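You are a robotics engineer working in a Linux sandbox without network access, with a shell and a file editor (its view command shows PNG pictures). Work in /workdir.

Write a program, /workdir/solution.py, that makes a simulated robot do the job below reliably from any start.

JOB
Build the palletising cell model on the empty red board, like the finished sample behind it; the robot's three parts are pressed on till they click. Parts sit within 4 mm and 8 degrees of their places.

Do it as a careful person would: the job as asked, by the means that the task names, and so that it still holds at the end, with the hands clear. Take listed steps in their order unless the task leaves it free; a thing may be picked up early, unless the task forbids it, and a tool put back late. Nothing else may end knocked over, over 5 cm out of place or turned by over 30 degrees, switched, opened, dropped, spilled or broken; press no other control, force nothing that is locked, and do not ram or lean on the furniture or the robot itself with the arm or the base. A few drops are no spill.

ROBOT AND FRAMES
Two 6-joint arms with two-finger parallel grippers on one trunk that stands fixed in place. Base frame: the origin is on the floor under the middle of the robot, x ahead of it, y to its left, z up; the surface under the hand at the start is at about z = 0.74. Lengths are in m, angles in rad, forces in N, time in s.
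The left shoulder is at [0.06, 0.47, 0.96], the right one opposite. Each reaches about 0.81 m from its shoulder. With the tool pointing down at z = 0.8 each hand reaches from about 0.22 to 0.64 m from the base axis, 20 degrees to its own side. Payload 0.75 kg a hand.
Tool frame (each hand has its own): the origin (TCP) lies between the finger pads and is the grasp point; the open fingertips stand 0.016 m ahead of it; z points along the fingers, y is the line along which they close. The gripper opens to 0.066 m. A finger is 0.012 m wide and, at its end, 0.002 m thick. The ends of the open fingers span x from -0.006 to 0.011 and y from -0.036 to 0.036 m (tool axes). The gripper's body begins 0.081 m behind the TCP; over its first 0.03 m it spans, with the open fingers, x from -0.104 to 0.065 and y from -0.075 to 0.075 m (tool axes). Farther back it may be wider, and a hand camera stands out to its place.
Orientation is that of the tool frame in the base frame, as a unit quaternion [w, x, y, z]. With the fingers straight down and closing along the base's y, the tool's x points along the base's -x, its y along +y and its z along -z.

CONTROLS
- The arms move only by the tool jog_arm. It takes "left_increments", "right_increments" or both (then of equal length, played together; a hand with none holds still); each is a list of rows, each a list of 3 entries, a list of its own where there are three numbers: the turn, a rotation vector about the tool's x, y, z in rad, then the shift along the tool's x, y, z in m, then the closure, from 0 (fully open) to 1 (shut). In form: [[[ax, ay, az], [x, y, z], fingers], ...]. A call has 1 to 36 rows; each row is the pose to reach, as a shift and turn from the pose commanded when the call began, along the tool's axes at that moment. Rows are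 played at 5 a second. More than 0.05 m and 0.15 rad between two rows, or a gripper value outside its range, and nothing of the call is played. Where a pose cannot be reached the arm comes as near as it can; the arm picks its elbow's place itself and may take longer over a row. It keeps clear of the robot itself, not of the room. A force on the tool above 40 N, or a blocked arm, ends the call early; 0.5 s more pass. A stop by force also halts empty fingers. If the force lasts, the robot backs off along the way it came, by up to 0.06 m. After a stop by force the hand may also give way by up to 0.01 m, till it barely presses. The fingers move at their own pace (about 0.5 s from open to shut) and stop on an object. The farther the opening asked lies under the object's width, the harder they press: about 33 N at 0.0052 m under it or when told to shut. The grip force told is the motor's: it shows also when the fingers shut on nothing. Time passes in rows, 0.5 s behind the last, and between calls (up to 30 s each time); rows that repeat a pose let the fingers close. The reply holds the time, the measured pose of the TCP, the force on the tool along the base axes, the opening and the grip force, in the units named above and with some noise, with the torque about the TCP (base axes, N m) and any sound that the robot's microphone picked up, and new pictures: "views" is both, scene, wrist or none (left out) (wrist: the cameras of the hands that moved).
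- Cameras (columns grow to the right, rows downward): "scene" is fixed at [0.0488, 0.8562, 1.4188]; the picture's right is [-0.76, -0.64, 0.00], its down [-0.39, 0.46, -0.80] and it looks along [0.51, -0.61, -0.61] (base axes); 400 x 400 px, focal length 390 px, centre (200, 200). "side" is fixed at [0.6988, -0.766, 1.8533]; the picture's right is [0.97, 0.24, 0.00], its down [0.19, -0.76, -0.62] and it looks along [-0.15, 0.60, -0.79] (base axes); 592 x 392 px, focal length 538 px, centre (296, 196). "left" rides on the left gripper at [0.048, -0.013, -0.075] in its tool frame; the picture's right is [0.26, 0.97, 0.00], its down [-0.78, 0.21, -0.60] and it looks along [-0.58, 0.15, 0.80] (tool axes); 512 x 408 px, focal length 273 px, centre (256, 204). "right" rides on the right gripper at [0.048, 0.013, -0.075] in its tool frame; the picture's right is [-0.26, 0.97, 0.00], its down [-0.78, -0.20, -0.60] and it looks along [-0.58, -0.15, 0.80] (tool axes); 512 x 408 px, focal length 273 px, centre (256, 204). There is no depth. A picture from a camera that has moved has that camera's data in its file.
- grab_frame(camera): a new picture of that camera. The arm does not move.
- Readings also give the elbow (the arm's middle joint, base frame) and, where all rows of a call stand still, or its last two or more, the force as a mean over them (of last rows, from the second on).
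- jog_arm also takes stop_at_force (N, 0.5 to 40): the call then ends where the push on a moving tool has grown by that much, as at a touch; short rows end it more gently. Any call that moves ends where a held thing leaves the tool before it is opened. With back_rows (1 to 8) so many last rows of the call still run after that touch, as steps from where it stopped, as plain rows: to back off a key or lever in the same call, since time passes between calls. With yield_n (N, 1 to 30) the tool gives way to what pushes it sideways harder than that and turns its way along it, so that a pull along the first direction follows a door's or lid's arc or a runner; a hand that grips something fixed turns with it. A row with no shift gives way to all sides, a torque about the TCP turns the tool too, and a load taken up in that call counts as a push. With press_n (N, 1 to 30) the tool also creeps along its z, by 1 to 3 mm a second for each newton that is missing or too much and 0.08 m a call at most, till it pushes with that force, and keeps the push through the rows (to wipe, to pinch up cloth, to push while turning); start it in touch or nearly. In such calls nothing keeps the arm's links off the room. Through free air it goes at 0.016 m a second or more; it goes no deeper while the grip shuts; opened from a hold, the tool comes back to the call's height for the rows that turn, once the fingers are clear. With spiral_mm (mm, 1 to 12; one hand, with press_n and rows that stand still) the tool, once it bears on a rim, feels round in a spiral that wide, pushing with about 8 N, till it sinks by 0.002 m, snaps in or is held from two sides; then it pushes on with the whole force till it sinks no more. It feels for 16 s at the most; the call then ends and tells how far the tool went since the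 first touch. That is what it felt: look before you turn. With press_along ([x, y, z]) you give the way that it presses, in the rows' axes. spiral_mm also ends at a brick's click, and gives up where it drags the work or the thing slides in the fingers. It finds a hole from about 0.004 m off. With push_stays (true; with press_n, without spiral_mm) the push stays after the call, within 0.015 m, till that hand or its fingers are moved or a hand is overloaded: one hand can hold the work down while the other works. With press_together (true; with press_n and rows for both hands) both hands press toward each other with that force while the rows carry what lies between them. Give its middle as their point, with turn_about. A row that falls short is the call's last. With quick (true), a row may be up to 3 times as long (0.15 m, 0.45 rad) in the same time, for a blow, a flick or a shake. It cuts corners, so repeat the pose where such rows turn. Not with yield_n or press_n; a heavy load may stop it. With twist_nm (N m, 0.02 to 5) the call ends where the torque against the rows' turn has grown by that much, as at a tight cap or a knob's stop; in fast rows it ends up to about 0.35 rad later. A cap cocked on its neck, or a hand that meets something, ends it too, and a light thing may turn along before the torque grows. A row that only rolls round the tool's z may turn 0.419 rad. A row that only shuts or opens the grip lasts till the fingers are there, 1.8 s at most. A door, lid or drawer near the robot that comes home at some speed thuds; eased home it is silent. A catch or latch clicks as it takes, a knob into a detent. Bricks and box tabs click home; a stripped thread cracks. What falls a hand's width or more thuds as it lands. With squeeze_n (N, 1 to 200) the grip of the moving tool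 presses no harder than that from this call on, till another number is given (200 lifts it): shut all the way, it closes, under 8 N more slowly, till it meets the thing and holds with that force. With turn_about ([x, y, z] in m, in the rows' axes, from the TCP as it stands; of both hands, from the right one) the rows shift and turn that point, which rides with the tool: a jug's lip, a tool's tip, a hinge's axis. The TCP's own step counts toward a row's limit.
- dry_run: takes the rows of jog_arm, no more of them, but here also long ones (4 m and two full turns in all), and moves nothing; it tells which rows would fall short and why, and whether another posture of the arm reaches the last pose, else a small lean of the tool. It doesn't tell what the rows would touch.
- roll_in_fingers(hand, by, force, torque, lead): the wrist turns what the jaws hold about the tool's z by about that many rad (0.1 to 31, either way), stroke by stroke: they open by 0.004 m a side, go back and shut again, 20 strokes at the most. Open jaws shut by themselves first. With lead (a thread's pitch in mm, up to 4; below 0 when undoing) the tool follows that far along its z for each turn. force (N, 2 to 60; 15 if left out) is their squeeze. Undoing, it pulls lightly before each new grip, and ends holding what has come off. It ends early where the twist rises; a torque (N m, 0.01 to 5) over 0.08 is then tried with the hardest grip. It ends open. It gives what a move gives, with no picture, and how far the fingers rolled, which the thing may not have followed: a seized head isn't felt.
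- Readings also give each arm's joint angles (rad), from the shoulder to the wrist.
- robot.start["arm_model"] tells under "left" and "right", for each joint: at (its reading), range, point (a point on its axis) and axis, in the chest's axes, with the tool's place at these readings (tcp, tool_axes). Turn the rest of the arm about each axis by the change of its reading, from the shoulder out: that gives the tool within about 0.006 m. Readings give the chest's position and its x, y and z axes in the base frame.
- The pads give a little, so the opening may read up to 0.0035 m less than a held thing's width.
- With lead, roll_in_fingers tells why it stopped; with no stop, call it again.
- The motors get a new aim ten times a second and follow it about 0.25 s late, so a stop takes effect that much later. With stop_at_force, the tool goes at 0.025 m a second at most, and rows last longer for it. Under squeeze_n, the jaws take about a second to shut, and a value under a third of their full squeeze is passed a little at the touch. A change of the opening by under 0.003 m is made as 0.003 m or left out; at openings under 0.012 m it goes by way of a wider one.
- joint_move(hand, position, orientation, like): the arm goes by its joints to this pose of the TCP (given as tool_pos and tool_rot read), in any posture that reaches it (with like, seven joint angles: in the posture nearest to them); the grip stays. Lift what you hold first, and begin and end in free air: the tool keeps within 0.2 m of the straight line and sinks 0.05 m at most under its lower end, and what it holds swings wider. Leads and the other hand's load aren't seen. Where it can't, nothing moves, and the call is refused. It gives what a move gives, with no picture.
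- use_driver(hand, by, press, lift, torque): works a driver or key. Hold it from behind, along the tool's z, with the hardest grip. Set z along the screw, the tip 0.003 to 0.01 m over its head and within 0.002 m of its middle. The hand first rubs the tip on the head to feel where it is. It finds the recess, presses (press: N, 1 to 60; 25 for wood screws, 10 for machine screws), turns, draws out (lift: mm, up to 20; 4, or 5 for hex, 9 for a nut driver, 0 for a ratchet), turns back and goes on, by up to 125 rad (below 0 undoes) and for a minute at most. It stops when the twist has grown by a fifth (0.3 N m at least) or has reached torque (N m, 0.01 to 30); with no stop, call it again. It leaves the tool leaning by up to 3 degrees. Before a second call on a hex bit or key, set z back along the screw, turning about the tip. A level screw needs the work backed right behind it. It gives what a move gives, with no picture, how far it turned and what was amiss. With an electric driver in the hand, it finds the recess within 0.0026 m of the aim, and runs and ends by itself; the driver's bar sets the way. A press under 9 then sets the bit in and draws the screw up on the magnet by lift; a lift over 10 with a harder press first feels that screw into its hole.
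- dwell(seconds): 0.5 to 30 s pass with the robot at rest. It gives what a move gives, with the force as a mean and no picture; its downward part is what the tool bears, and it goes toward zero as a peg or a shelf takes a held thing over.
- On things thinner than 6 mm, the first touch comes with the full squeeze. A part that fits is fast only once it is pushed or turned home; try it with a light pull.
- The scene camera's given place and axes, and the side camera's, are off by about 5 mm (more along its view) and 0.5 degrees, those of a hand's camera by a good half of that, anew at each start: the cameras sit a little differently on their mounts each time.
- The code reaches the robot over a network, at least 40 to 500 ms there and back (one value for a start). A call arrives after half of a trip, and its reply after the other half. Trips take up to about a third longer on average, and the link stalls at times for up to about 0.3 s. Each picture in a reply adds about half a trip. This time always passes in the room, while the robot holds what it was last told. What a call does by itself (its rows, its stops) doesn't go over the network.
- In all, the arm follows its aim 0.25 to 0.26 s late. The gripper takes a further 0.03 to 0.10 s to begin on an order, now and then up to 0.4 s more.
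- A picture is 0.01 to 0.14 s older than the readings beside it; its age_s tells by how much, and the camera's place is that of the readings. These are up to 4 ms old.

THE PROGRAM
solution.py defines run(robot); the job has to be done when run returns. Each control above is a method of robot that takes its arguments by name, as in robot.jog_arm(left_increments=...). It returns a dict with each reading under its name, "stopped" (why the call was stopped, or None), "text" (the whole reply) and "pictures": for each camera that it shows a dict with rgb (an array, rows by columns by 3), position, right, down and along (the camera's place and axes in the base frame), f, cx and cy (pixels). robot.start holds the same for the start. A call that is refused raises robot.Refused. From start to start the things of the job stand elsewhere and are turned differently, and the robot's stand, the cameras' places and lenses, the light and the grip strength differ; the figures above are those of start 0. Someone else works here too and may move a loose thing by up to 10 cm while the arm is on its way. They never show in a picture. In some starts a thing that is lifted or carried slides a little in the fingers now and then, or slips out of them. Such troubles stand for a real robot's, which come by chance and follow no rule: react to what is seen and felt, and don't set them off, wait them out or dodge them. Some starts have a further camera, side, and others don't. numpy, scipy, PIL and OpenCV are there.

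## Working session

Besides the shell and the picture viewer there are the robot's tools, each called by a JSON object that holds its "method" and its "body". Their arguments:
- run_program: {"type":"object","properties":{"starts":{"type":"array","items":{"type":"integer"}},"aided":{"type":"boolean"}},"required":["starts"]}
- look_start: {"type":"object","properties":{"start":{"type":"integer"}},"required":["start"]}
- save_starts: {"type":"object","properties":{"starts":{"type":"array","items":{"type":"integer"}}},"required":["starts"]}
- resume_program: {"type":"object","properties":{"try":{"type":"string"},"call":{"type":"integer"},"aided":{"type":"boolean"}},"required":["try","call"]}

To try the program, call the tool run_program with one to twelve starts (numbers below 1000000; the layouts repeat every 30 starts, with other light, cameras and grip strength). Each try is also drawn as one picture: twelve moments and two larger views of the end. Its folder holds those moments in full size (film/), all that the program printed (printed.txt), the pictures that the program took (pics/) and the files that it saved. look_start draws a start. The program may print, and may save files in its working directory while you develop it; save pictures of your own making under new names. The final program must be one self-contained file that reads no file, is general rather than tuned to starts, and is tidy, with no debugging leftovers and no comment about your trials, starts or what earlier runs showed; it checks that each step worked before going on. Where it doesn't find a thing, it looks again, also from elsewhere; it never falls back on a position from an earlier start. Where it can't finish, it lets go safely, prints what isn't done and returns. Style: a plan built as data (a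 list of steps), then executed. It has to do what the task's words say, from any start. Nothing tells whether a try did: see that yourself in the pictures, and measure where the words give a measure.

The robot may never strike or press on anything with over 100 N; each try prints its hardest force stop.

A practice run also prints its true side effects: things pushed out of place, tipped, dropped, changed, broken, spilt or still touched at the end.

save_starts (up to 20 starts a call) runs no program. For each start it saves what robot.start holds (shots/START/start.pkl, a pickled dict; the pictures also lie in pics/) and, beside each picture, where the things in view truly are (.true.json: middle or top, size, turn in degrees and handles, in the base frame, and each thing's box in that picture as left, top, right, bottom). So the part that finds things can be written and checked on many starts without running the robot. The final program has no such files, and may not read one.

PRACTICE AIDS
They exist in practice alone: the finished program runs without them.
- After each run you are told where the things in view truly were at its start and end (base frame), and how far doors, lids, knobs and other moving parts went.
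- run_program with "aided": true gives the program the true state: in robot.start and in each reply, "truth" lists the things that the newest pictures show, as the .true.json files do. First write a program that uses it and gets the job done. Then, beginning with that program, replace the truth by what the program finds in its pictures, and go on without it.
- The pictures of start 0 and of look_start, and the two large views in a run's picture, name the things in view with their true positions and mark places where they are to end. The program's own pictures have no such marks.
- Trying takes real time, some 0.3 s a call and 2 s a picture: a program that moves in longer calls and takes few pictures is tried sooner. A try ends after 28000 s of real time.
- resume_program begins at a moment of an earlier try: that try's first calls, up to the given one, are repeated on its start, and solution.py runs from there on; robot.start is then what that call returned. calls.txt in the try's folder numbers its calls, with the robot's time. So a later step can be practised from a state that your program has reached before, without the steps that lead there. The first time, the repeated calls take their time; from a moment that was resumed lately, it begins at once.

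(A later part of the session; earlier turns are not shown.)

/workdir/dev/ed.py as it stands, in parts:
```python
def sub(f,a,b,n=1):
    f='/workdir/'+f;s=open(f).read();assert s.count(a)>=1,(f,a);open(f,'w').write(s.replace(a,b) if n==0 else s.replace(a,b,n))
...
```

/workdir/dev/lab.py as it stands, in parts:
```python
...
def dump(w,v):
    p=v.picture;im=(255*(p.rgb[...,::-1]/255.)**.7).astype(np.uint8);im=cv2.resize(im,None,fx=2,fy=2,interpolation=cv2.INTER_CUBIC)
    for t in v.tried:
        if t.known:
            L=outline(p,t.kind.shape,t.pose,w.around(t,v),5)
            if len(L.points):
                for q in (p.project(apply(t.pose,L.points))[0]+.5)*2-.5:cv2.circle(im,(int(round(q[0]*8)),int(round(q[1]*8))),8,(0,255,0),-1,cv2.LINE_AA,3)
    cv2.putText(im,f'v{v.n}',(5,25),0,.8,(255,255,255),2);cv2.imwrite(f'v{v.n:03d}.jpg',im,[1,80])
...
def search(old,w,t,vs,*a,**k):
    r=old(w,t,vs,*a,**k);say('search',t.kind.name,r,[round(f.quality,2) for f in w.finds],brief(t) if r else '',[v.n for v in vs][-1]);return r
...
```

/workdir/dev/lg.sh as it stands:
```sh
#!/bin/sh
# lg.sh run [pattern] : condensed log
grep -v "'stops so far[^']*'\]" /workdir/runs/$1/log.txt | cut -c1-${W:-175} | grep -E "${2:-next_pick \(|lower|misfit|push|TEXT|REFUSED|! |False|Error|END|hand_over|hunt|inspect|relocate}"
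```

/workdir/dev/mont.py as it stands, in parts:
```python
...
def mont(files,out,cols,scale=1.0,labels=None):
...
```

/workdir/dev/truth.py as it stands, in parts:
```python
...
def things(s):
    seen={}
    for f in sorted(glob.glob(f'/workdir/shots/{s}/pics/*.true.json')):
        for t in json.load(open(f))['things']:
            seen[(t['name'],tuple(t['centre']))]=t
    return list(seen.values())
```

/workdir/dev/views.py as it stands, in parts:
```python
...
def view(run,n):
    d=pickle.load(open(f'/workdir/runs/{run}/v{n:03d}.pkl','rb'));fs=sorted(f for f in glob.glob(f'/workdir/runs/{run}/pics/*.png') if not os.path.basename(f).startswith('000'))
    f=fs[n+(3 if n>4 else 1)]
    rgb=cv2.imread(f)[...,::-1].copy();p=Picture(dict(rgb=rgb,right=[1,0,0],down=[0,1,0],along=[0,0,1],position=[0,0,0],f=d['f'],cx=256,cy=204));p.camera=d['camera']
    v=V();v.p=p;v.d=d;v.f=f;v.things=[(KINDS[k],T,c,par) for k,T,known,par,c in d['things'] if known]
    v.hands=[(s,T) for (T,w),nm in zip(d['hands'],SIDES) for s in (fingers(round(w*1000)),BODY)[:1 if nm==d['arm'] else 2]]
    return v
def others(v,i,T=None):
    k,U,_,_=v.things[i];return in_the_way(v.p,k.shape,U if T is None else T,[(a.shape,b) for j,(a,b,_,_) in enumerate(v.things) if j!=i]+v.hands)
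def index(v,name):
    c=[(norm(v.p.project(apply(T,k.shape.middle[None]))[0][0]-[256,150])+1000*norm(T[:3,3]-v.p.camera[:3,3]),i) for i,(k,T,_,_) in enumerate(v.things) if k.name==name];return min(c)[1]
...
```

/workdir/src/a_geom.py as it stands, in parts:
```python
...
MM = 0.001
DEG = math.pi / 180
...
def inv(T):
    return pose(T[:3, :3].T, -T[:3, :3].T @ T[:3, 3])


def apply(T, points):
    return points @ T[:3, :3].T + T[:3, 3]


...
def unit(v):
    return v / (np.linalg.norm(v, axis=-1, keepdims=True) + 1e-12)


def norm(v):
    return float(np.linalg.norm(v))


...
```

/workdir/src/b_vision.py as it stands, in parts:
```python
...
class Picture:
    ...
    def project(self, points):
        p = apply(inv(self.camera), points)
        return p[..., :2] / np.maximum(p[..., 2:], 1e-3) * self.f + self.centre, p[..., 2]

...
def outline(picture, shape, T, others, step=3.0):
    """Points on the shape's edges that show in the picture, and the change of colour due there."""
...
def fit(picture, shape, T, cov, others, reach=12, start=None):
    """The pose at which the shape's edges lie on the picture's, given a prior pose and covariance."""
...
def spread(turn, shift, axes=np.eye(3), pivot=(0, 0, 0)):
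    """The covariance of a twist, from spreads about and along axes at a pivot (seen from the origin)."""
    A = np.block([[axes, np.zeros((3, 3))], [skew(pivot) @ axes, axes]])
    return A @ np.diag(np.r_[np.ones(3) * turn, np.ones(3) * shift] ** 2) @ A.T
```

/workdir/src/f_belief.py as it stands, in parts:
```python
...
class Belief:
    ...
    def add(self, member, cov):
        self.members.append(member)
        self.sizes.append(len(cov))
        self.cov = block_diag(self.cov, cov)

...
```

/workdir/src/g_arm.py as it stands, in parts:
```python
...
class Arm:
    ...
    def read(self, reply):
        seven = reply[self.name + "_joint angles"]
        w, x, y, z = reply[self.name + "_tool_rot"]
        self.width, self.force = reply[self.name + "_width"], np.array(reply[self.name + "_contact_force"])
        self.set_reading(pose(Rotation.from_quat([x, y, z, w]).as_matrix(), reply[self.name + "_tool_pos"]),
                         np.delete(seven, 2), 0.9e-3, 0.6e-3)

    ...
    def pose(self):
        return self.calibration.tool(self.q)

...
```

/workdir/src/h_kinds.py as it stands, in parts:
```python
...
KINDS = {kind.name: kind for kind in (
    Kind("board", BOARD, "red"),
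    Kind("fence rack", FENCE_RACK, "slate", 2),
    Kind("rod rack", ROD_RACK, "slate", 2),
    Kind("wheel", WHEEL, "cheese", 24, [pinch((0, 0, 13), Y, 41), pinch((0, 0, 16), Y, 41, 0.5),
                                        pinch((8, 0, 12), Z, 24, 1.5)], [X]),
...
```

```bash
cd /workdir; W=140 sh dev/lg.sh 021_start46 'next_pick \(|lower F|push|TEXT|REFUSED|! |False|Error|END|hand_over|misfit wheel' | head -120; cat dev/sheet.py dev/views.py
```

```text
[26 51s c22] < next_pick ('magazine wheel 1', 'wheel@[398.5 571.7 752. ]', np.float64(0.3), 'Put')
[55 125s c24]  misfit wheel [ 1.  -1.5 -0.3  2.2 -0.7  2.3] 2.5mm 1.8deg
[55 125s c24] < next_pick ('cabinet', 'cabinet@[379.  288.4 783. ]', np.float64(5.0), 'Put')
[87 193s c27]  lower False depth 10.0 from [-2.8 -0.4 12.9] to [1.1 1.3 7.1] F [15.4 -5.6 -0.3] tilt 61
[96 208s c30]  lower False depth 10.0 from [-2.3  1.1  8.8] to [ 2.  -1.1  8.7] F [-0.1 -2.   0.5] tilt 61
[105 223s c32]  lower False depth 10.0 from [-1.2 -0.3 14.4] to [ 1.8 -1.1  8.9] F [ 4.5 -3.7  1.7] tilt 61
[111 233s c34]  lower False depth 10.0 from [-0.1 -0.3 15.8] to [ 3.  -1.7  8.7] F [ 0.2 -0.1  3.4] tilt 61
[125 254s c37]  lower False depth 10.0 from [-0.1  0.2 15.3] to [ 1.3 -1.2  8.5] F [16.4 -8.3 -0.8] tilt 61
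[126 256s c37] ! put Trouble('the cabinet does not go in')
[145 297s c40]  lower False depth 10.0 from [ 0.2 -0.3 16.6] to [2.7 0.9 8.7] F [-7.9  4.6  1.4] tilt 60
[154 311s c42]  lower False depth 10.0 from [-1.1  1.5 12.3] to [1.2 0.8 7.1] F [17.2 -8.4 -0.7] tilt 61
[161 323s c45]  lower False depth 10.0 from [-0.1  0.4 14.9] to [ 1.7 -0.8  9. ] F [-8.5  2.8  3.1] tilt 61
[169 337s c47]  lower False depth 10.0 from [ 0.   0.1 15.9] to [ 2.7 -1.2  8.7] F [ 9.9 -5.8  2.2] tilt 61
[178 352s c49]  lower False depth 10.0 from [ 1.1 -0.2 17.7] to [ 1.5 -1.6  8.4] F [-7.2  4.1  1.3] tilt 61
[179 354s c49] ! put Trouble('the cabinet does not go in')
[204 402s c55] < next_pick ('magazine wheel 2', 'wheel@[349.3 355.3 752. ]', np.float64(0.2), 'Put')
[237 471s c58]  misfit wheel [-0.4 -1.6 -0.5 -0.1 -0.2  1.8] 1.2mm 1.7deg
[237 471s c58] < next_pick ('magazine wheel 3', 'wheel@[463.4 347.4 752. ]', np.float64(0.3), 'Put')
[267 529s c61]  misfit wheel [-0.7 -1.7  0.1 -0.1 -0.1  1.5] 1.0mm 1.8deg
[267 529s c61] < next_pick ('post 1', 'post@[603.9 490.8 798.2]', np.float64(0.8), 'Put')
[312 614s c68] < next_pick ('post 2', 'post@[605.3 443.3 798.5]', np.float64(1.0), 'Put')
[348 700s c72]  lower False depth 14.0 from [ 0.9 -0.4 21.1] to [ 3.7 -1.  15.3] F [ 16.2 -15.3   6.3] tilt 30
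[361 722s c77]  lower False depth 14.0 from [-0.1 -0.3 19. ] to [0.4 0.1 8.1] F [-20.   15.7   0.3] tilt 30
[365 730s c80]  lower False depth 14.0 from [-0.5 -0.4 19. ] to [-0.2  0.7 11.1] F [-9.6  7.2  0.5] tilt 30
[374 746s c84]  lower False depth 14.0 from [-0.1 -0.3 20. ] to [ 0.4  0.2 11.6] F [ 8.8 -8.2  2.9] tilt 30
[389 770s c91] < next_pick ('post 3', 'post@[607.  395.3 798.2]', np.float64(0.8), 'Put')
[424 843s c96]  lower False depth 14.0 from [-0.4 -0.2 18.8] to [ 2.5 -0.1 13.5] F [ 4.3 -4.7  6.2] tilt 20
[431 856s c99]  lower False depth 14.0 from [ 0.3  0.1 19.4] to [ 1.4  1.1 11.3] F [ 5.2 -3.7  0.3] tilt 20
[444 875s c105] < next_pick ('pallet', 'pallet@[ 468.5 -166.   747.9]', np.float64(1.2), 'Put')
[481 962s c112] < next_pick ('pallet wheel 1', 'wheel@[744.2 411.  752. ]', np.float64(1.4), 'Put')
[518 1048s c115]  misfit wheel [ 0.5 -2.3  0.5  1.9 -1.3  2.8] 2.6mm 2.3deg
[518 1048s c115] < put False
[518 1048s c116] < next_pick ('pallet wheel 1', 'wheel@[375.8  57.1 786.1]', np.float64(0.1), 'Put')
[543 1088s c119]  misfit wheel [ 0.2  2.3 -0.1 -1.  -0.9  2.1] 1.6mm 2.3deg
[543 1088s c119] < next_pick ('base', 'base@[ 543.  -260.   763.4]', np.float64(2.6), 'Put')
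[572 1158s c122]   push [ 0.  0. -8.] read [ -7.8 -11.4   4.5] moved [-0.3  0.2 -0.  -0.1 -0.5  0. ]
[573 1160s c122]   push [ -4.7  -6.8 -16. ] read [ 6.4  8.5 15. ] moved [ 0.   0.1 -0.1 -0.1 -0.4 -0.2]
[574 1161s c122]   push [ -1.2  -2.4 -22. ] read [ 6.  10.5 18.4] moved [ 0.2 -0.  -0.1  0.1 -0.2  0. ]
[575 1163s c122]   push [  3.    4.8 -27. ] read [-10.3 -14.3  21.7] moved [-0.  -0.   0.1  0.1  0.3 -0.1]
[576 1164s c122]   TEXT jog_arm ['heard: snap']
[576 1164s c122]   push [ -3.7  -4.3 -31. ] read [17.2 22.1 24.1] moved [-0.   0.1 -0.1 -0.3 -0.4 -0.7]
[577 1166s c122]  TEXT jog_arm ['stops so far: 1, the hardest at 40 N', 'stopped in row 4 (right hand): the force on the tool passed its lim
[583 1173s c126] < next_pick ('beacon', 'beacon@[606.4 346.2 797.8]', np.float64(0.2), 'Put')
[626 1264s c133] < next_pick ('pallet wheel 2', 'wheel@[651.6 282.5 752. ]', np.float64(0.4), 'Put')
[668 1350s c137]  misfit wheel [ 0.3  2.3 -0.1 -0.5 -0.6  2.6] 1.7mm 2.3deg
[668 1350s c137] < next_pick ('fence 1', 'fence@[ 658.7 -216.3  788.7]', np.float64(0.7), 'Put')
[699 1420s c142]  v145 l fence False 0.32/0.32 n230 [0. 0. 0. 0. 0. 0.] 
[706 1433s c142]  lower False depth 10.0 from [ 0.6  0.3 15.8] to [1.1 0.5 7.4] F [-5.4 -6.2 -0.6] tilt 20
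[708 1435s c145]  v147 l fence False 0.38/0.38 n223 [0. 0. 0. 0. 0. 0.] 
[716 1452s c146]  lower False depth 10.0 from [ 0.4 -0.  17.6] to [0.7 2.6 6.1] F [14.  17.4  7.7] tilt 20
[718 1454s c149]  v149 l fence False 0.38/0.38 n225 [0. 0. 0. 0. 0. 0.] 
[732 1478s c153]  v151 l fence False 0.36/0.37 n204 [0. 0. 0. 0. 0. 0.] 
[732 1478s c153]   search fence False [0.12, 0.07]  151
[732 1478s c153]  < relocate False
[732 1478s c153] ! put Trouble('the fence is not where it was')
[735 1486s c154] < next_pick ('fence 1', 'fence@[532.7 -14.  797. ]', np.float64(0.7), 'Put')
[754 1516s c158]  v157 l fence False 0.36/0.36 n212 [0. 0. 0. 0. 0. 0.] 
[767 1537s c161]  v159 l fence False 0.38/0.38 n200 [0. 0. 0. 0. 0. 0.] 
[767 1537s c161]   search fence False [0.13, 0]  159
[767 1537s c161]  < relocate False
[767 1537s c161] ! put Trouble('the fence is not where it was')
[770 1546s c162] < next_pick ('fence 1', 'fence@[532.5 -13.8 797. ]', np.float64(0.7), 'Put')
[789 1576s c166]  v165 l fence False 0.34/0.34 n205 [0. 0. 0. 0. 0. 0.] 
[796 1588s c167]  lower False depth 10.0 from [-0.1 -0.4 13.1] to [0.8 0.5 7.5] F [-22.1 -27.3  -2.9] tilt 20
[812 1615s c173]  v169 l fence False 0.37/0.37 n198 [0. 0. 0. 0. 0. 0.] 
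[812 1615s c174]   search fence False [0.12, 0.06]  169
[812 1615s c174]  < relocate False
[812 1615s c174] ! put Trouble('the fence is not where it was')
[815 1624s c175] < next_pick ('fence 1', 'fence@[532.2 -13.4 797. ]', np.float64(0.7), 'Put')
[834 1656s c179]  v175 l fence False 0.35/0.35 n224 [0. 0. 0. 0. 0. 0.] 
[845 1672s c183] < next_pick ('fence 2', 'fence@[ 662.1 -264.9  788.4]', np.float64(0.5), 'Put')
[883 1738s c190] < next_pick ('fence 3', 'fence@[ 659.2 -165.4  789.3]', np.float64(0.9), 'Put')
[911 1800s c194]  lower False depth 10.0 from [-0.8 -0.5 13.9] to [0.  3.7 9.1] F [-0.5  1.9  1.8] tilt 31
[916 1806s c197]  v195 l forearm False 0.38 n69 [0. 0. 0. 0. 0. 0.] 
[921 1814s c198]  lower False depth 10.0 from [ 0.3 -0.1 15.2] to [ 1.   3.5 10.2] F [-0.3  1.4  2.1] tilt 30
[928 1827s c201]  lower False depth 10.0 from [ 0.1  0.6 15.2] to [1.  2.2 9.1] F [-2.9 -2.9  1.9] tilt 30
[930 1829s c203]  v199 l forearm False 0.38 n72 [0. 0. 0. 0. 0. 0.] 
[933 1836s c204]  lower False depth 10.0 from [ 0.2  0.4 14.9] to [0.8 1.8 8.8] F [-2.  -5.5  3.7] tilt 30
[938 1845s c207]  lower False depth 10.0 from [ 0.5  0.1 14.8] to [0.4 1.4 8.5] F [-1.1 -2.7  2.9] tilt 30
[939 1847s c207] ! put Trouble('the fence does not go in')
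[955 1890s c211]  lower False depth 10.0 from [ 0.1  0.  15.3] to [1.7 1.7 9.6] F [-2.9 -3.3  4.2] tilt 30
[964 1906s c214]  lower False depth 10.0 from [-0.2 -0.2 15. ] to [0.6 1.7 8.3] F [2.7 3.1 3.7] tilt 30
[970 1917s c216]  lower False depth 10.0 from [ 0.2 -0.2 15.8] to [0.1 0.7 7.1] F [4.9 6.9 0.3] tilt 30
[986 1942s c222]  v213 l fence False 0.37/0.37 n180 [0. 0. 0. 0. 0. 0.] 
[986 1942s c222]   search fence False [0.19, 0.02, 0]  213
[986 1942s c222]  < relocate False
[986 1942s c222] ! put Trouble('the fence is not where it was')
[990 1951s c223] < next_pick ('fence 3', 'fence@[321.4  20.5 781.1]', np.float64(0.0), 'Put')
[1027 2026s c231] < next_pick ('upper arm', 'upper arm@[ 434.  -322.6  757.7]', np.float64(3.5), 'Pass')
[1042 2057s c232] > hand_over upper arm@[ 431.6 -321.2  789. ] pass at [440. -80. 900.] to left pad[-2.  0. 66.] z[ 0.  0. -1.] w20 c0.0
[1054 2089s c237]  v227 l upper arm False 0.37/0.38 n292 [0. 0. 0. 0. 0. 0.] 
[1065 2115s c238]  v228 l base False 0.35 n57 [0. 0. 0. 0. 0. 0.] [-39.  -48.3 -61.4]
[1065 2115s c239]  v228 l upper arm False 0.35/0.36 n298 [0. 0. 0. 0. 0. 0.] 
[1074 2137s c242]  v231 l base False 0.35 n45 [0. 0. 0. 0. 0. 0.] [-39.  -48.3 -61.4]
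[1074 2137s c244]  v231 l upper arm False 0.32/0.36 n284 [0. 0. 0. 0. 0. 0.] 
[1081 2153s c244]  lower False depth 12.0 from [ 2.2 -1.5 19.1] to [ 0.6 -1.6  5.1] F [-13.9  11.4   0.9] tilt 1
[1083 2156s c244]  v232 r base False 0.36 n78 [0. 0. 0. 0. 0. 0.] [-39.  -48.3 -61.4]
[1084 2156s c247]  v233 l upper arm False 0.34/0.34 n296 [0. 0. 0. 0. 0. 0.] 
[1092 2172s c247]   push [ 0.  0. -8.] read [10.3 -9.9  9.2] moved [-0.   0.  -0.1 -0.1 -0.1 -0.2]
[1093 2174s c247]   push [  6.2  -5.9 -16. ] read [ 2.  -0.5 14.5] moved [-0.2 -0.2  0.4  0.8 -0.3 -0.3]
[1094 2175s c247]   push [ 10.1  -8.6 -22. ] read [ 1.1 -0.7 19.1] moved [-0.2 -0.2  0.2  1.  -0.1 -1.1]
[1101 2184s c248]  v235 l base False 0.36 n30 [0. 0. 0. 0. 0. 0.] [-39.  -48.3 -61.4]
[1101 2184s c249] < next_pick ('forearm', 'forearm@[ 345.7 -176.8  755.6]', np.float64(5.5), 'Pass')
[1116 2221s c250] > hand_over forearm@[ 346.  -178.4  804.8] pass at [360. -80. 900.] to left pad[ 0.   0.  30.3] z[ 0.  0. -1.] w29 c0.0
[1128 2251s c252] ! hand_over Trouble('the forearm does not show where the fingers are to close')
[1128 2251s c252] > hand_over forearm@[404.  -90.3 897.5] pass at [360. -80. 900.] to left pad[ 0.   0.  30.3] z[ 0.  0. -1.] w29 c0.0
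[1138 2278s c254] ! hand_over Trouble('the forearm does not show where the fingers are to close')
[1138 2278s c255] > hand_over forearm@[403.2 -90.7 893.8] pass at [360. -80. 900.] to left pad[ 0.   0.  30.3] z[ 0.  0. -1.] w29 c0.0
[1149 2306s c257] ! hand_over Trouble('the forearm does not show where the fingers are to close')
[1149 2306s c257] > hand_over forearm@[402.6 -90.1 892.8] pass at [360. -80. 900.] to left pad[ 0.   0.  30.3] z[ 0.  0. -1.] w29 c0.0
[1160 2334s c259] ! hand_over Trouble('the forearm does not show where the fingers are to close')
[1160 2334s c260] > hand_over forearm@[403.1 -90.3 891.8] pass at [360. -80. 900.] to left pad[ 0.   0.  30.3] z[ 0.  0. -1.] w29 c0.0
[1170 2361s c262] ! hand_over Trouble('the forearm does not show where the fingers are to close')
[1170 2361s c262] > hand_over forearm@[402.5 -90.  891.3] pass at [360. -80. 900.] to left pad[ 0.   0.  30.3] z[ 0.  0. -1.] w29 c0.0
[1181 2389s c264] ! hand_over Trouble('the forearm does not show where the fingers are to close')
[1181 2389s c264] > hand_over forearm@[402.3 -89.8 891.5] pass at [360. -80. 900.] to left pad[ 0.   0.  30.3] z[ 0.  0. -1.] w29 c0.0
[1192 2418s c266] ! hand_over Trouble('the forearm does not show where the fingers are to close')
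[1192 2418s c266] > hand_over forearm@[402.4 -89.8 891.4] pass at [360. -80. 900.] to left pad[ 0.   0.  30.3] z[ 0.  0. -1.] w29 c0.0
[1203 2446s c268] ! hand_over Trouble('the forearm does not show where the fingers are to close')
[1203 2446s c269] > hand_over forearm@[402.3 -89.6 891. ] pass at [360. -80. 900.] to left pad[ 0.   0.  30.3] z[ 0.  0. -1.] w29 c0.0
import sys,cv2,numpy as np
run=sys.argv[1];ims=[]
for a in sys.argv[2:]:
    n,*c=a.split(':');im=cv2.imread(f'/workdir/runs/{run}/v{int(n):03d}.jpg')
    if im is None:continue
    if c:x,y,r=map(int,c[0].split(','));im=cv2.copyMakeBorder(im,r,r,r,r,0)[y:y+2*r,x:x+2*r]
    ims.append(im)
k=2 if len(ims) in(2,4) else 3 if len(ims)>1 else 1;W=min(1000,1950//k);H=W*4//5
ims=[cv2.resize(i,(int(H*i.shape[1]/i.shape[0]),H),interpolation=cv2.INTER_AREA) for i in ims];ims=[cv2.copyMakeBorder(i,0,0,0,max(0,W-i.shape[1]),0)[:,:W] for i in ims]
while len(ims)%k:ims.append(ims[0]*0)
cv2.imwrite('/workdir/view/a.png',np.vstack([np.hstack(ims[i:i+k]) for i in range(0,len(ims),k)]))
exec(open('/workdir/dev/core.py').read())
import json,os
class V:pass
def view(run,n):
    d=pickle.load(open(f'/workdir/runs/{run}/v{n:03d}.pkl','rb'));fs=sorted(f for f in glob.glob(f'/workdir/runs/{run}/pics/*.png') if not os.path.basename(f).startswith('000'))
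    f=fs[n+(3 if n>4 else 1)]
    rgb=cv2.imread(f)[...,::-1].copy();p=Picture(dict(rgb=rgb,right=[1,0,0],down=[0,1,0],along=[0,0,1],position=[0,0,0],f=d['f'],cx=256,cy=204));p.camera=d['camera']
    v=V();v.p=p;v.d=d;v.f=f;v.things=[(KINDS[k],T,c,par) for k,T,known,par,c in d['things'] if known]
    v.hands=[(s,T) for (T,w),nm in zip(d['hands'],SIDES) for s in (fingers(round(w*1000)),BODY)[:1 if nm==d['arm'] else 2]]
    return v
def others(v,i,T=None):
    k,U,_,_=v.things[i];return in_the_way(v.p,k.shape,U if T is None else T,[(a.shape,b) for j,(a,b,_,_) in enumerate(v.things) if j!=i]+v.hands)
def index(v,name):
    c=[(norm(v.p.project(apply(T,k.shape.middle[None]))[0][0]-[256,150])+1000*norm(T[:3,3]-v.p.camera[:3,3]),i) for i,(k,T,_,_) in enumerate(v.things) if k.name==name];return min(c)[1]
SC=np.r_[[1/DEG]*3,[1000]*3]
```

```bash
cd /workdir; W=150 sh dev/lg.sh 021_start46 . | sed -n '/^\[6[0-9] /,/^\[126/p' | head -50; python dev/sheet.py 021_start46 17 18 19 20 21 22
```

```text
[64 145s c25]  v15 l board True 0.75 n511 [ 0.  -0.1 -0.   0.5 -0.1 -0. ] 
[64 145s c25]  v15 l cabinet True 0.47 n242 [ 0.1  0.1 -1.7 -0.1  0.3  0.9] [-40.1]
[67 150s c25]  take width 49.1 pad off [0.5 0.5 0. ] tilt 60
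[69 155s c25] > put cabinet@[376.1 287.8 817.3]
[73 166s c26]  v16 l cabinet True 0.49/0.50 n212 [ 0.3  0.7 -0.8 -1.1  0.5  0.2] [-40.1]
[80 181s c27]  v18 r board True 0.68 n727 [-0.2  0.1  0.  -1.5 -0.4  0.7] 
[80 181s c27]  v18 r cabinet True 0.74 n139 [ 0.6 -0.3  1.6  0.4  2.1 -0.5] [-40.1]
[81 181s c27]  v19 l cabinet True 0.49 n198 [-0.3 -0.1 -0.4  0.1 -0.3  0.1] [-40.1]
[87 193s c27]  lower False depth 10.0 from [-2.8 -0.4 12.9] to [1.1 1.3 7.1] F [15.4 -5.6 -0.3] tilt 61
[89 195s c29]  v20 r board True 0.68/0.68 n715 [-0.1  0.  -0.2 -0.   0.1  0.1] 
[89 195s c29]  v20 r cabinet True 0.73/0.73 n140 [ 0.4 -0.3  0.3 -0.   0.4 -1.2] [-40.1]
[90 195s c29]  v21 l cabinet True 0.49 n197 [-0.4 -0.1 -0.3  0.  -0.4  0.3] [-40.1]
[96 208s c30]  lower False depth 10.0 from [-2.3  1.1  8.8] to [ 2.  -1.1  8.7] F [-0.1 -2.   0.5] tilt 61
[98 210s c31]  v22 r board True 0.68/0.68 n720 [-0.   0.  -0.1  0.1  0.1  0. ] 
[98 210s c32]  v22 r cabinet True 0.70/0.70 n140 [ 0.3 -0.1  0.2  0.3 -0.   0.3] [-40.1]
[99 210s c32]  v23 l cabinet True 0.49 n198 [-0.3 -0.1 -0.2  0.  -0.2 -0. ] [-40.1]
[105 223s c32]  lower False depth 10.0 from [-1.2 -0.3 14.4] to [ 1.8 -1.1  8.9] F [ 4.5 -3.7  1.7] tilt 61
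[107 225s c34]  v24 r board True 0.68/0.68 n733 [-0.   0.  -0.  -0.1  0.1  0. ] 
[107 225s c34]  v24 r cabinet True 0.72/0.72 n140 [ 0.4 -0.1  0.2 -0.3  0.4 -0.3] [-40.1]
[108 225s c34]  v25 l cabinet True 0.50 n199 [-0.3 -0.1 -0.2  0.  -0.4  0.1] [-40.1]
[111 233s c34]  lower False depth 10.0 from [-0.1 -0.3 15.8] to [ 3.  -1.7  8.7] F [ 0.2 -0.1  3.4] tilt 61
[113 235s c36]  v26 r board True 0.68/0.68 n738 [-0. -0. -0.  0. -0.  0.] 
[113 235s c36]  v26 r cabinet True 0.72/0.72 n139 [ 0.3 -0.1  0.2  0.1  0.1 -0.2] [-40.1]
[114 235s c37]  v27 l cabinet True 0.50 n199 [-0.2 -0.1 -0.2  0.  -0.2  0.1] [-40.1]
[120 246s c37]  v28 r board True 0.67 n723 [-0.  0.  0.  0. -0.  0.] 
[120 246s c37]  v28 r cabinet True 0.69 n135 [ 0.2 -0.1  0.1 -0.  -0.   0.1] [-40.1]
[121 246s c37]  v29 l cabinet True 0.47 n199 [-0.1 -0.  -0.1 -0.  -0.1  0. ] [-40.1]
[125 254s c37]  lower False depth 10.0 from [-0.1  0.2 15.3] to [ 1.3 -1.2  8.5] F [16.4 -8.3 -0.8] tilt 61
[126 256s c37] ! put Trouble('the cabinet does not go in')[ WARN:0@0.009] global loadsave.cpp:275 findDecoder imread_('/workdir/runs/021_start46/v017.jpg'): can't open/read file: check file path/integrity
```

View /workdir/view/a.png

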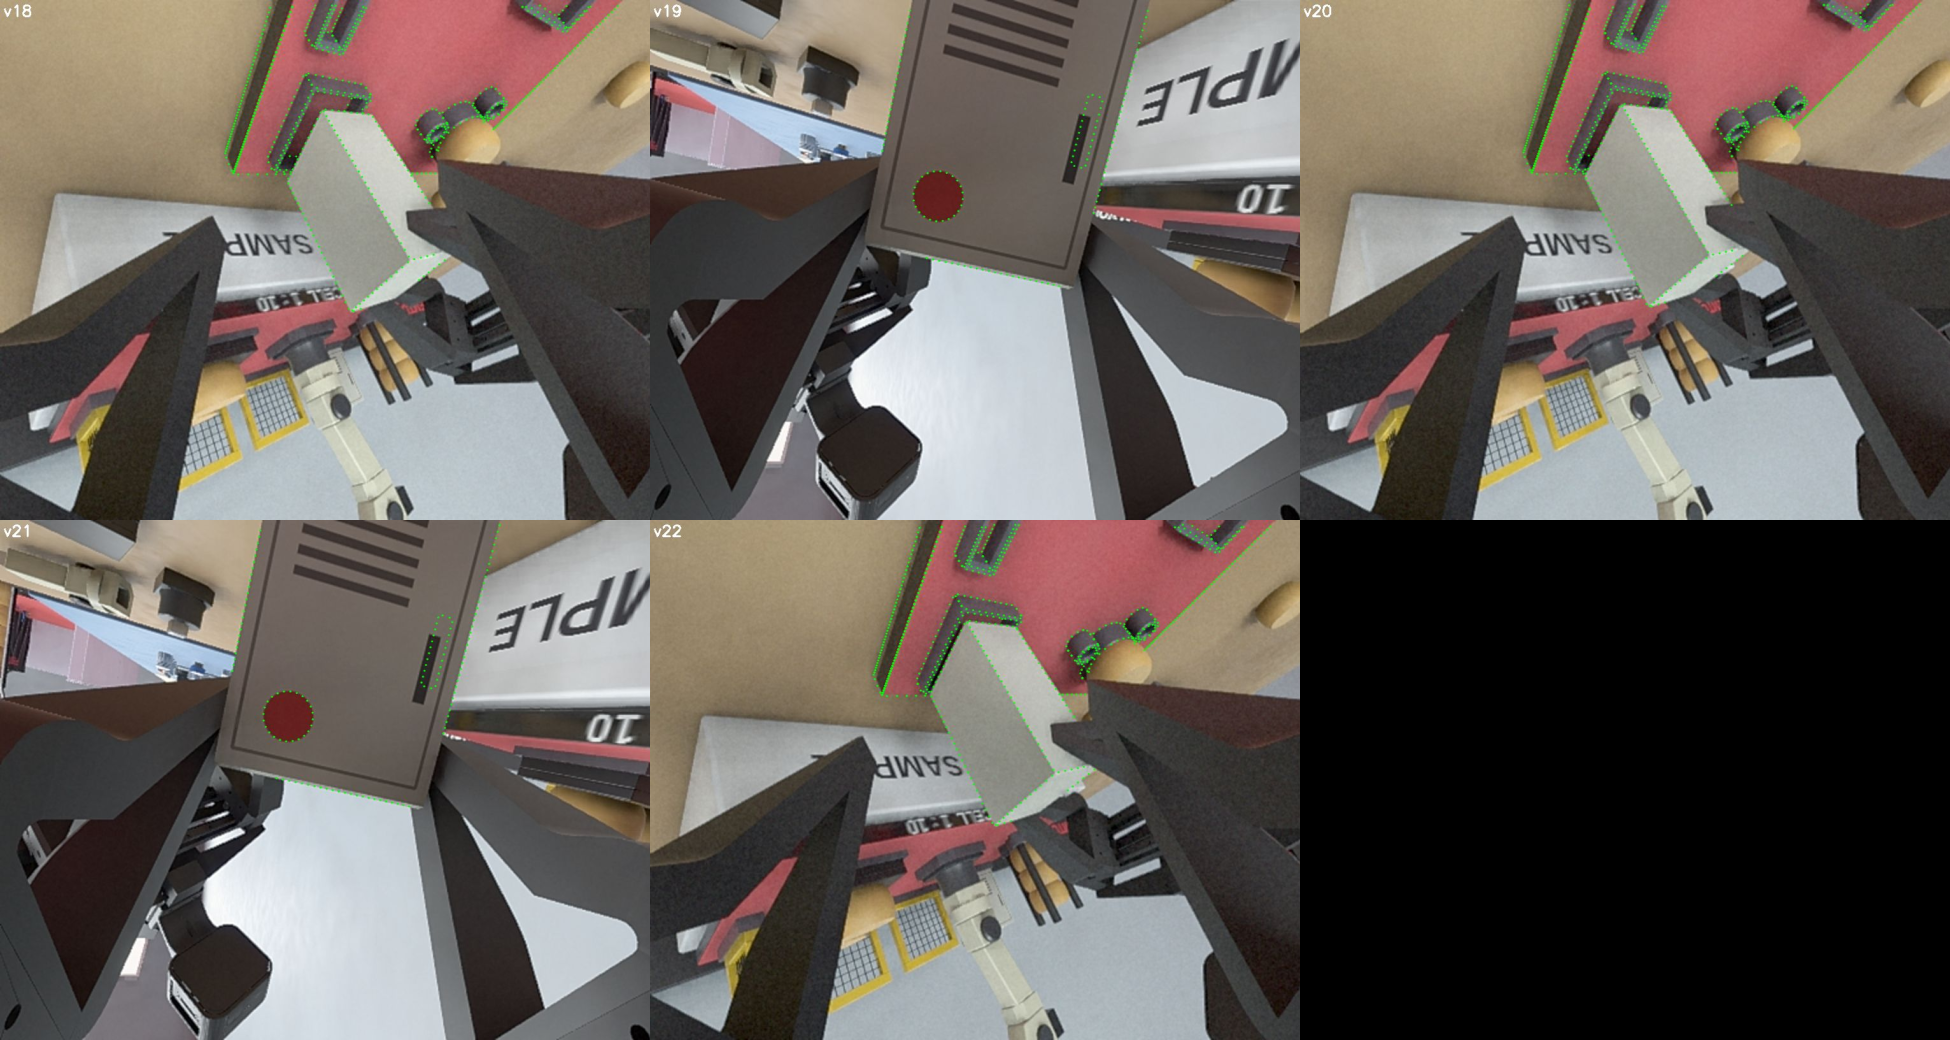

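```bash
cd /workdir; cat dev/ba.py; cat dev/ed.py dev/mont.py dev/t_plan.py; ls runs/021_start54/pics | head -20; cat runs/021_start54/pics/$(ls runs/021_start54/pics | grep json | sed -n 20p); ls shots/0
```

```text
from core import *
def bundle(build,par,fixed,views,rounds=(3,3,2,2),prior=2.0,cov=None,verbose=True,fitf=False):
    """views: list of dict(p,T,others). build(par)->pieces. Per-view pose free (weak prior)."""
    names=[k for k in par if k not in fixed];p0=dict(par)
    for r in rounds:
        sh=Shape(build(par));n=len(names)+3*fitf
        D=[(np.vstack([c for _,c in build({**par,k:par[k]+.01})])*MM-sh.corners)/.01 for k in names]
        H=np.eye(n)/prior**2;g=np.zeros(n);g[:len(names)]=[(p0[k]-par[k])/prior**2 for k in names];tot=0;cnt=0;ss=0
        for v in views:
            p=v['p'];C=v.get('cov',spread(2*DEG,5*MM))
            m=fit(p,sh,v.get('prior',v['T']),C,v['others'],reach=6 if r>=3 else 3,start=v['T']);v['T']=T=m.pose;v['share']=m.share
            L=outline(p,sh,T,v['others'],2.0)
            if len(L.points)<10:continue
            px=p.project(apply(T,L.points))[0]
            o,me=edge_peaks(p,px,L.normals,L.contrast,r+2);miss,sure=soft_choice(o,me,np.zeros(len(o)),r/2.5)
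            J=edge_slopes(p,T,L.points,L.normals);e,t=L.where
            A=[((d[sh.ends[e,0]]*(1-t[:,None])+d[sh.ends[e,1]]*t[:,None])@T[:3,:3].T*J[:,3:]).sum(1) for d in D]
            if fitf:A+=[((px-p.centre)*L.normals).sum(1)/p.f,L.normals[:,0],L.normals[:,1]]
            A=np.array(A).T;w=L.weight*sure
            Hp=J.T@(w[:,None]*J)+np.linalg.inv(C);B=A.T@(w[:,None]*J)
            H+=A.T@(w[:,None]*A)-B@np.linalg.solve(Hp,B.T);g+=A.T@(w*miss)-B@np.linalg.solve(Hp,J.T@(w*miss))
            ss+=w@miss**2;cnt+=w.sum()
        d=np.linalg.solve(H,g);sd=np.sqrt(np.diag(np.linalg.inv(H)))
        for k,x in zip(names,d):par[k]+=x
        if fitf:
            for v in views:v['p'].f+=d[-3];v['p'].centre=v['p'].centre+d[-2:]
        if verbose:print('rms',round((ss/cnt)**.5,3),'share',np.round(np.mean([v['share'] for v in views]),3),(views[0]['p'].f,views[0]['p'].centre) if fitf else '')
    print(', '.join(f'{k}={par[k]:.2f}'+(f'(±{s:.1f})' if s>.15 else '') for k,s in zip(names,sd)))
    return par
def sub(f,a,b,n=1):
    f='/workdir/'+f;s=open(f).read();assert s.count(a)>=1,(f,a);open(f,'w').write(s.replace(a,b) if n==0 else s.replace(a,b,n))
def between(f,a,b,new):
    f='/workdir/'+f;s=open(f).read();i=s.index(a);j=s.index(b,i+1) if b else len(s);open(f,'w').write(s[:i]+new+s[j:])
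import sys,cv2,numpy as np
def mont(files,out,cols,scale=1.0,labels=None):
    ims=[cv2.imread(f) if isinstance(f,str) else f for f in files]
    ims=[cv2.resize(i,None,fx=scale,fy=scale,interpolation=cv2.INTER_CUBIC) if scale!=1 else i for i in ims]
    h=max(i.shape[0] for i in ims);w=max(i.shape[1] for i in ims)
    rows=(len(ims)+cols-1)//cols
    M=np.zeros((rows*h,cols*w,3),np.uint8)
    for k,i in enumerate(ims):
        r,c=divmod(k,cols);M[r*h:r*h+i.shape[0],c*w:c*w+i.shape[1]]=i
        if labels: cv2.putText(M,str(labels[k]),(c*w+3,r*h+14),0,0.5,(0,255,255),1)
    cv2.imwrite(out,M)
if __name__=='__main__':
    mont(sys.argv[4:],sys.argv[1],int(sys.argv[2]),float(sys.argv[3]),[f.split('/')[-3]+'/'+f.split('/')[-1][:-4] if f.count('/')>1 else f for f in sys.argv[4:]])
exec(open('/workdir/dev/core.py').read())
def builder(s):
    L,cal=pickle.load(open(f'/workdir/dev/lay_{s}.pkl','rb'))
    class Fake:start=pickle.load(open('/workdir/shots/0/start.pkl','rb'))
    b=Builder(Fake);w=b.world;L=list(L)
    for a,c in zip(w.arms,cal):a.calibration.state=c.copy()
    for t in w.things:
        i=next((i for i,(n,T) in enumerate(L) if n==t.kind.name),None)
        if i is not None:t.put(L.pop(i)[1],ON_THE_LEVEL);t.lost=False
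    return b
def desc(T,h):
    t=T@h.tool;return f"{h.arm.name[0]}{math.degrees(math.acos(min(1,-t[2,2]))):.0f}{'v' if t[2,0]<-.1 else ''}"
def short(n):return ''.join(x[:2] for x in n.split())
if __name__=='__main__':
  for s in map(int,sys.argv[1:]):
    b=builder(s);w=b.world;t0=time.time();plan=b.ordered(PLAN);t1=time.time();out=[]
    while (c:=b.next_pick(plan)):
        st,t,r=c;how='P' if isinstance(r.then,Pass) else '' if r.then.final else 'T'
        out.append(f'{short(st.name)}'+(f':{how}{r.cost:.1f}' if how or r.cost>3 else ''));t.put(b.seat(st),IN_SOCKET,w.board);b.placed[st.name]=t
    for st in plan:
        if st.name not in b.placed:
            ro=b.router(st);out.append(f'!!{st.name}(picks {[len(b.router(st,[t]).picks(t.pose,True)) for t in b.stock(st) if t.known]} fin {len(ro.finishes(ro.all_holds))})')
    print(s,' '.join(out),f'{t1-t0:.0f}+{time.time()-t1:.0f}s',flush=True)
000_left.json
000_left.png
000_right.json
000_right.png
000_scene.json
000_scene.png
000_side.json
000_side.png
006_left.json
006_left.png
009_left.json
009_left.png
010_left.json
010_left.png
012_left.json
012_left.png
015_left.json
015_left.png
017_left.json
017_left.png
{"position": [0.3602, -0.0735, 0.8812], "right": [-0.9909, -0.0682, 0.1162], "down": [-0.0004, 0.8638, 0.5038], "along": [-0.1347, 0.4991, -0.856], "f": 272.7, "cx": 256.0, "cy": 204.0, "age_s": 0.097}pics
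start.pkl
```

```bash
cd /workdir; cat > dev/sights.py <<'E'
exec(open('/workdir/dev/views.py').read())
import re
def collect(run):
    out=[];seen=set();last=None
    for l in open(f'/workdir/runs/{run}/log.txt'):
        m=re.search(r'v(\d+) [lr] ([a-z ]+) (True|False) ([\d.]+)',l)
        if not m or (m[1],m[2]) in seen or float(m[4])<.2:continue
        seen.add((m[1],m[2]));n=int(m[1])
        if last!=n:v=view(run,n);last=n;v.things=[list(t) for t in v.things]
        try:i=index(v,m[2])
        except ValueError:continue
        held=[j for j,t in enumerate(v.things) if t[0].name==m[2] and t[3]]
        if held:i=held[0]
        k,T,c,par=v.things[i];o=others(v,i)
        r=max((fit(v.p,k.shape,T,2*c+spread(.5*DEG,1*MM),o,R) for R in(6,12)),key=lambda r:r.share);v.things[i][1]=r.pose
        if k.name=='board':
            for t in v.things:
                if t[0].name!='board' and not t[3] and (np.abs(apply(inv(T),t[1][:3,3])[:2])<[.17,.11]).all():t[1]=r.pose@inv(T)@t[1]
        out.append(dict(run=run,n=n,kind=k.name,i=i,T=r.pose,share=r.share,count=r.count,held=par,poses=[t[1] for t in v.things],eye=apply(inv(r.pose),v.p.camera[:3,3])-k.shape.middle))
    pickle.dump(out,open(f'/workdir/runs/{run}/sights.pkl','wb'))
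def load(pattern='02[1-9]_*'):return [s for f in sorted(glob.glob(f'/workdir/runs/{pattern}/sights.pkl')) for s in pickle.load(open(f,'rb'))]
def opened(s):
    v=view(s['run'],s['n']);v.things=[(t[0],T,t[2],t[3]) for t,T in zip(v.things,s['poses'])];return v
def diverse(S,count):
    S=sorted(S,key=lambda s:-s['count']);out=[S[0]]
    while len(out)<min(count,len(S)):out.append(max(S,key=lambda s:min(norm(unit(s['eye'])-unit(o['eye']))+.15*(s['run']!=o['run'])+.1*(s['held']!=o['held']) for o in out)*min(1,s['count']/S[0]['count']*2)))
    return out
def tile(p,sh,T,oth,size=480):
    px=p.project(apply(T,sh.corners))[0];lo,hi=np.maximum(px.min(0),0),np.minimum(px.max(0),p.size);c=(lo+hi)/2;r=(hi-lo).max()/2+8;k=size/2/r
    M=np.array([[k,0,size/2-k*c[0]],[0,k,size/2-k*c[1]]]);im=cv2.warpAffine((255*(p.rgb[...,::-1]/255.)**.6).astype(np.uint8),M,(size,size),flags=cv2.INTER_CUBIC)
    L=outline(p,sh,T,oth,max(2,10/k))
    if len(L.points):
        for q,w in zip(p.project(apply(T,L.points))[0]@M[:,:2].T+M[:,2],L.weight):cv2.circle(im,(int(round(q[0]*8)),int(round(q[1]*8))),8,(0,255,0) if w>.5 else (255,255,0),-1,cv2.LINE_AA,3)
    return im
def gallery(S,out='/workdir/view/a.png',cols=4):
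    ims=[]
    for s in S:v=opened(s);ims.append(tile(v.p,KINDS[s['kind']].shape,s['T'],others(v,s['i'])))
    mont(ims,out,cols,labels=[f"{s['run'][-2:]}/{s['n']} {s['share']:.2f}" for s in S])
if __name__=='__main__':
    for r in sys.argv[1:]:collect(r)
E
export OMP_NUM_THREADS=1 OPENBLAS_NUM_THREADS=1; time (python dev/sights.py 021_start46 & python dev/sights.py 021_start41 021_start54; wait)
cat > /tmp/g.py <<'E'
__name__='x';exec(open('/workdir/dev/sights.py').read())
S=load();print(Counter(s['kind'] for s in S))
gallery([s for k in sys.argv[2:] for s in diverse([s for s in S if s['kind']==k.replace('_',' ')],int(sys.argv[1]))])
E
python /tmp/g.py 4 wheel post cabinet
```

```text
Counter({'board': 427, 'fence': 131, 'fence rack': 102, 'wheel': 93, 'post': 93, 'forearm': 72, 'rod rack': 68, 'base': 63, 'cabinet': 53, 'pallet': 34, 'upper arm': 30, 'beacon': 21})
real	1m22.850s
user	2m27.336s
sys	0m0.738s
```

View /workdir/view/a.png

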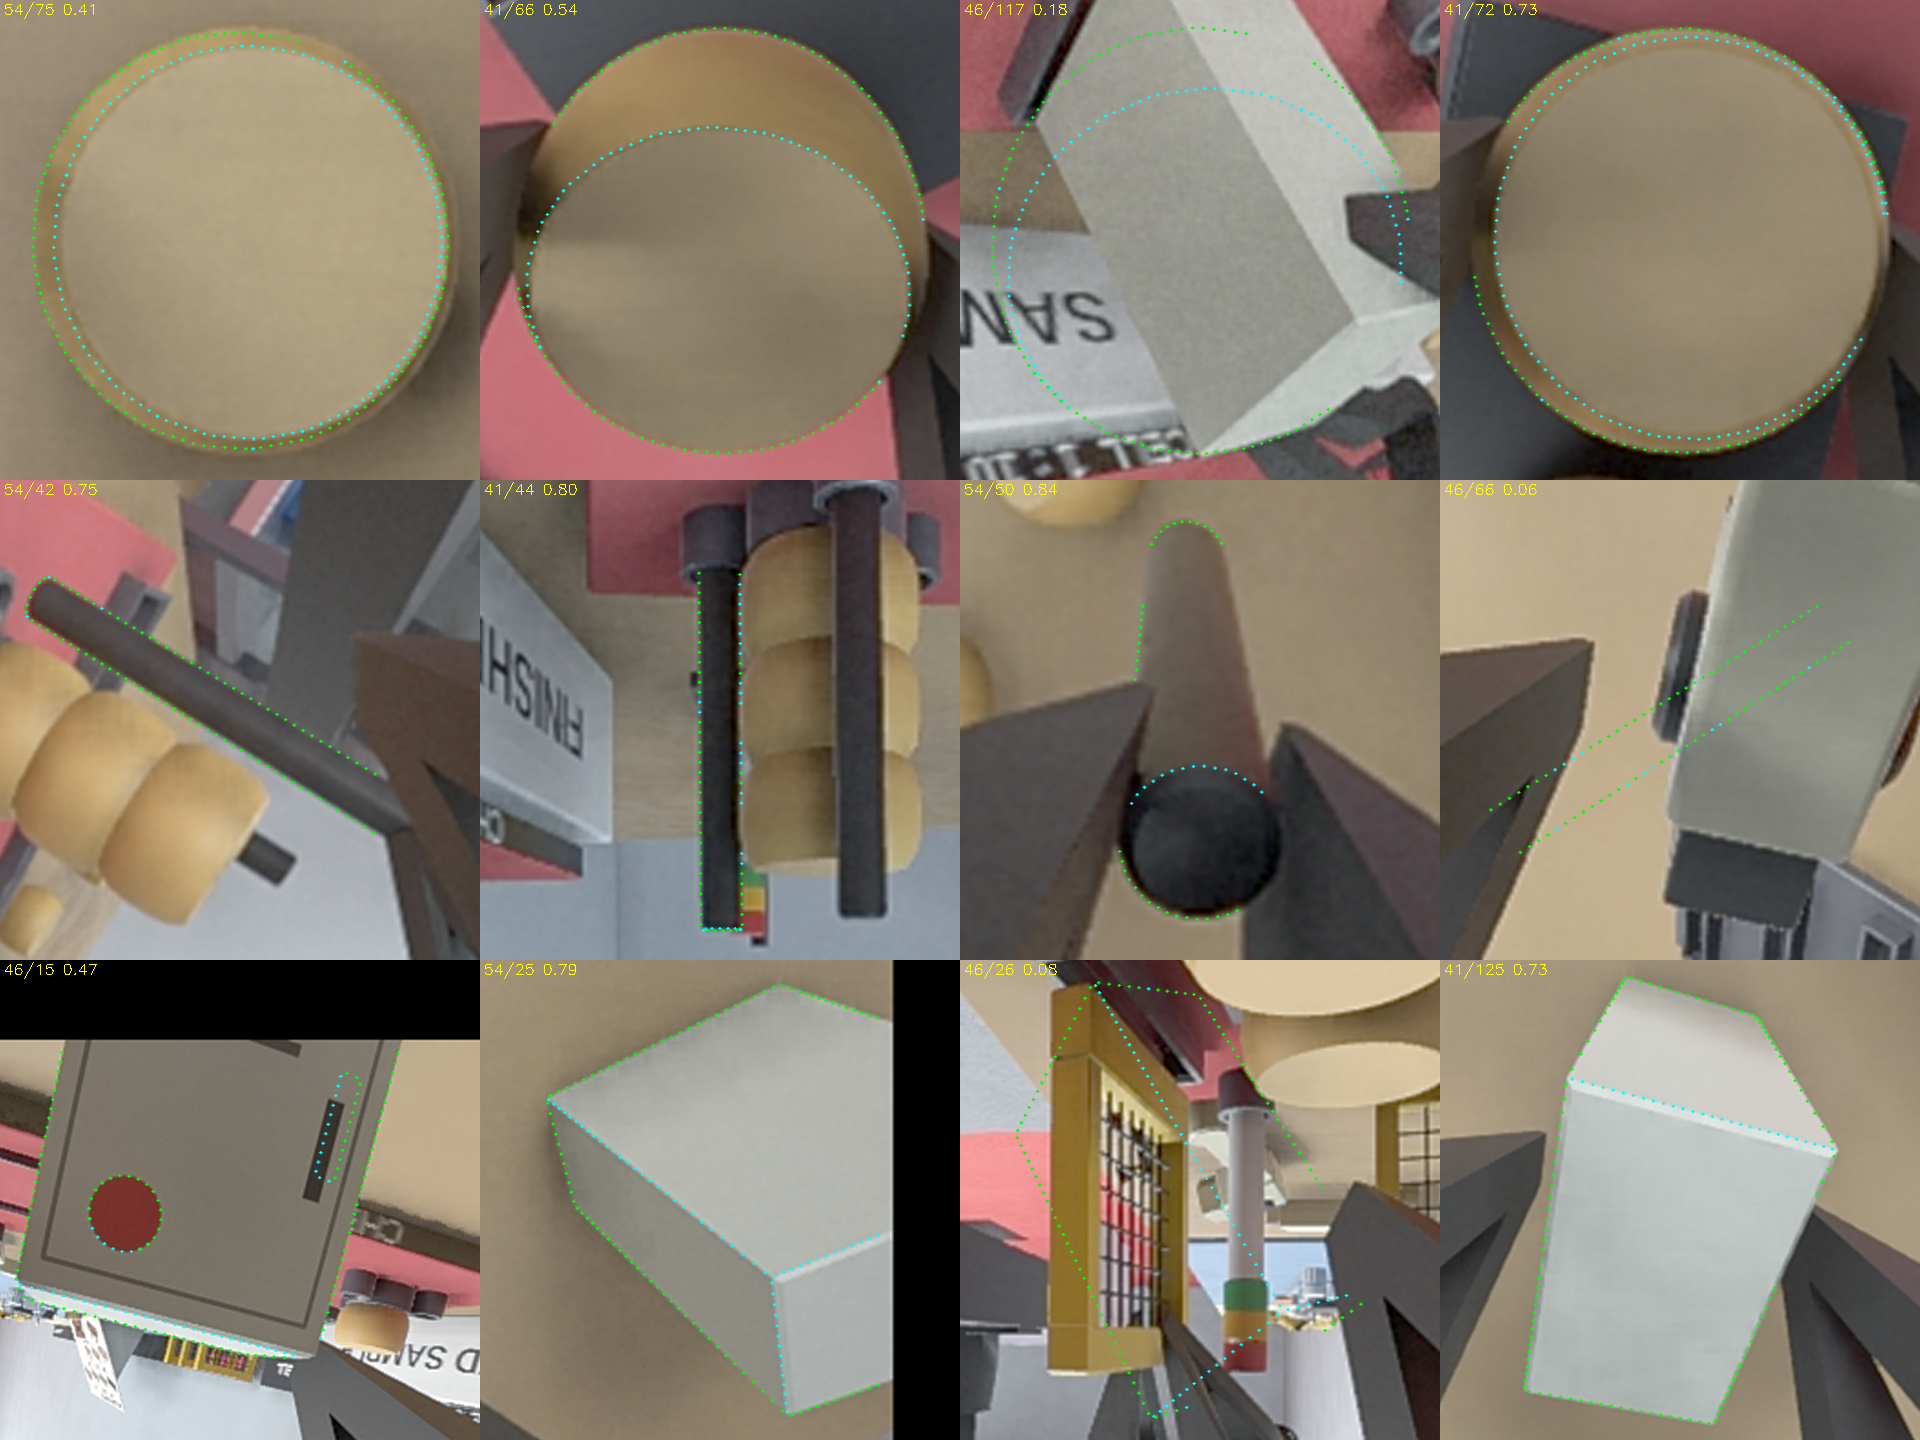

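```bash
cd /workdir; python - <<'E'
exec(open('/workdir/dev/ed.py').read())
sub('dev/views.py',"fs=sorted(f for f in glob.glob(f'/workdir/runs/{run}/pics/*.png') if not os.path.basename(f).startswith('000'))","fs=sorted((f for f in glob.glob(f'/workdir/runs/{run}/pics/*.png') if not os.path.basename(f).startswith('000')),key=lambda f:int(os.path.basename(f).split('_')[0]))")
E
export OMP_NUM_THREADS=1 OPENBLAS_NUM_THREADS=1; python dev/sights.py 021_start46; python /tmp/g.py 4 fence base upper_arm
```

```text
Counter({'board': 427, 'fence': 131, 'fence rack': 102, 'wheel': 93, 'post': 93, 'forearm': 72, 'rod rack': 68, 'base': 63, 'cabinet': 53, 'pallet': 34, 'upper arm': 30, 'beacon': 21})
```

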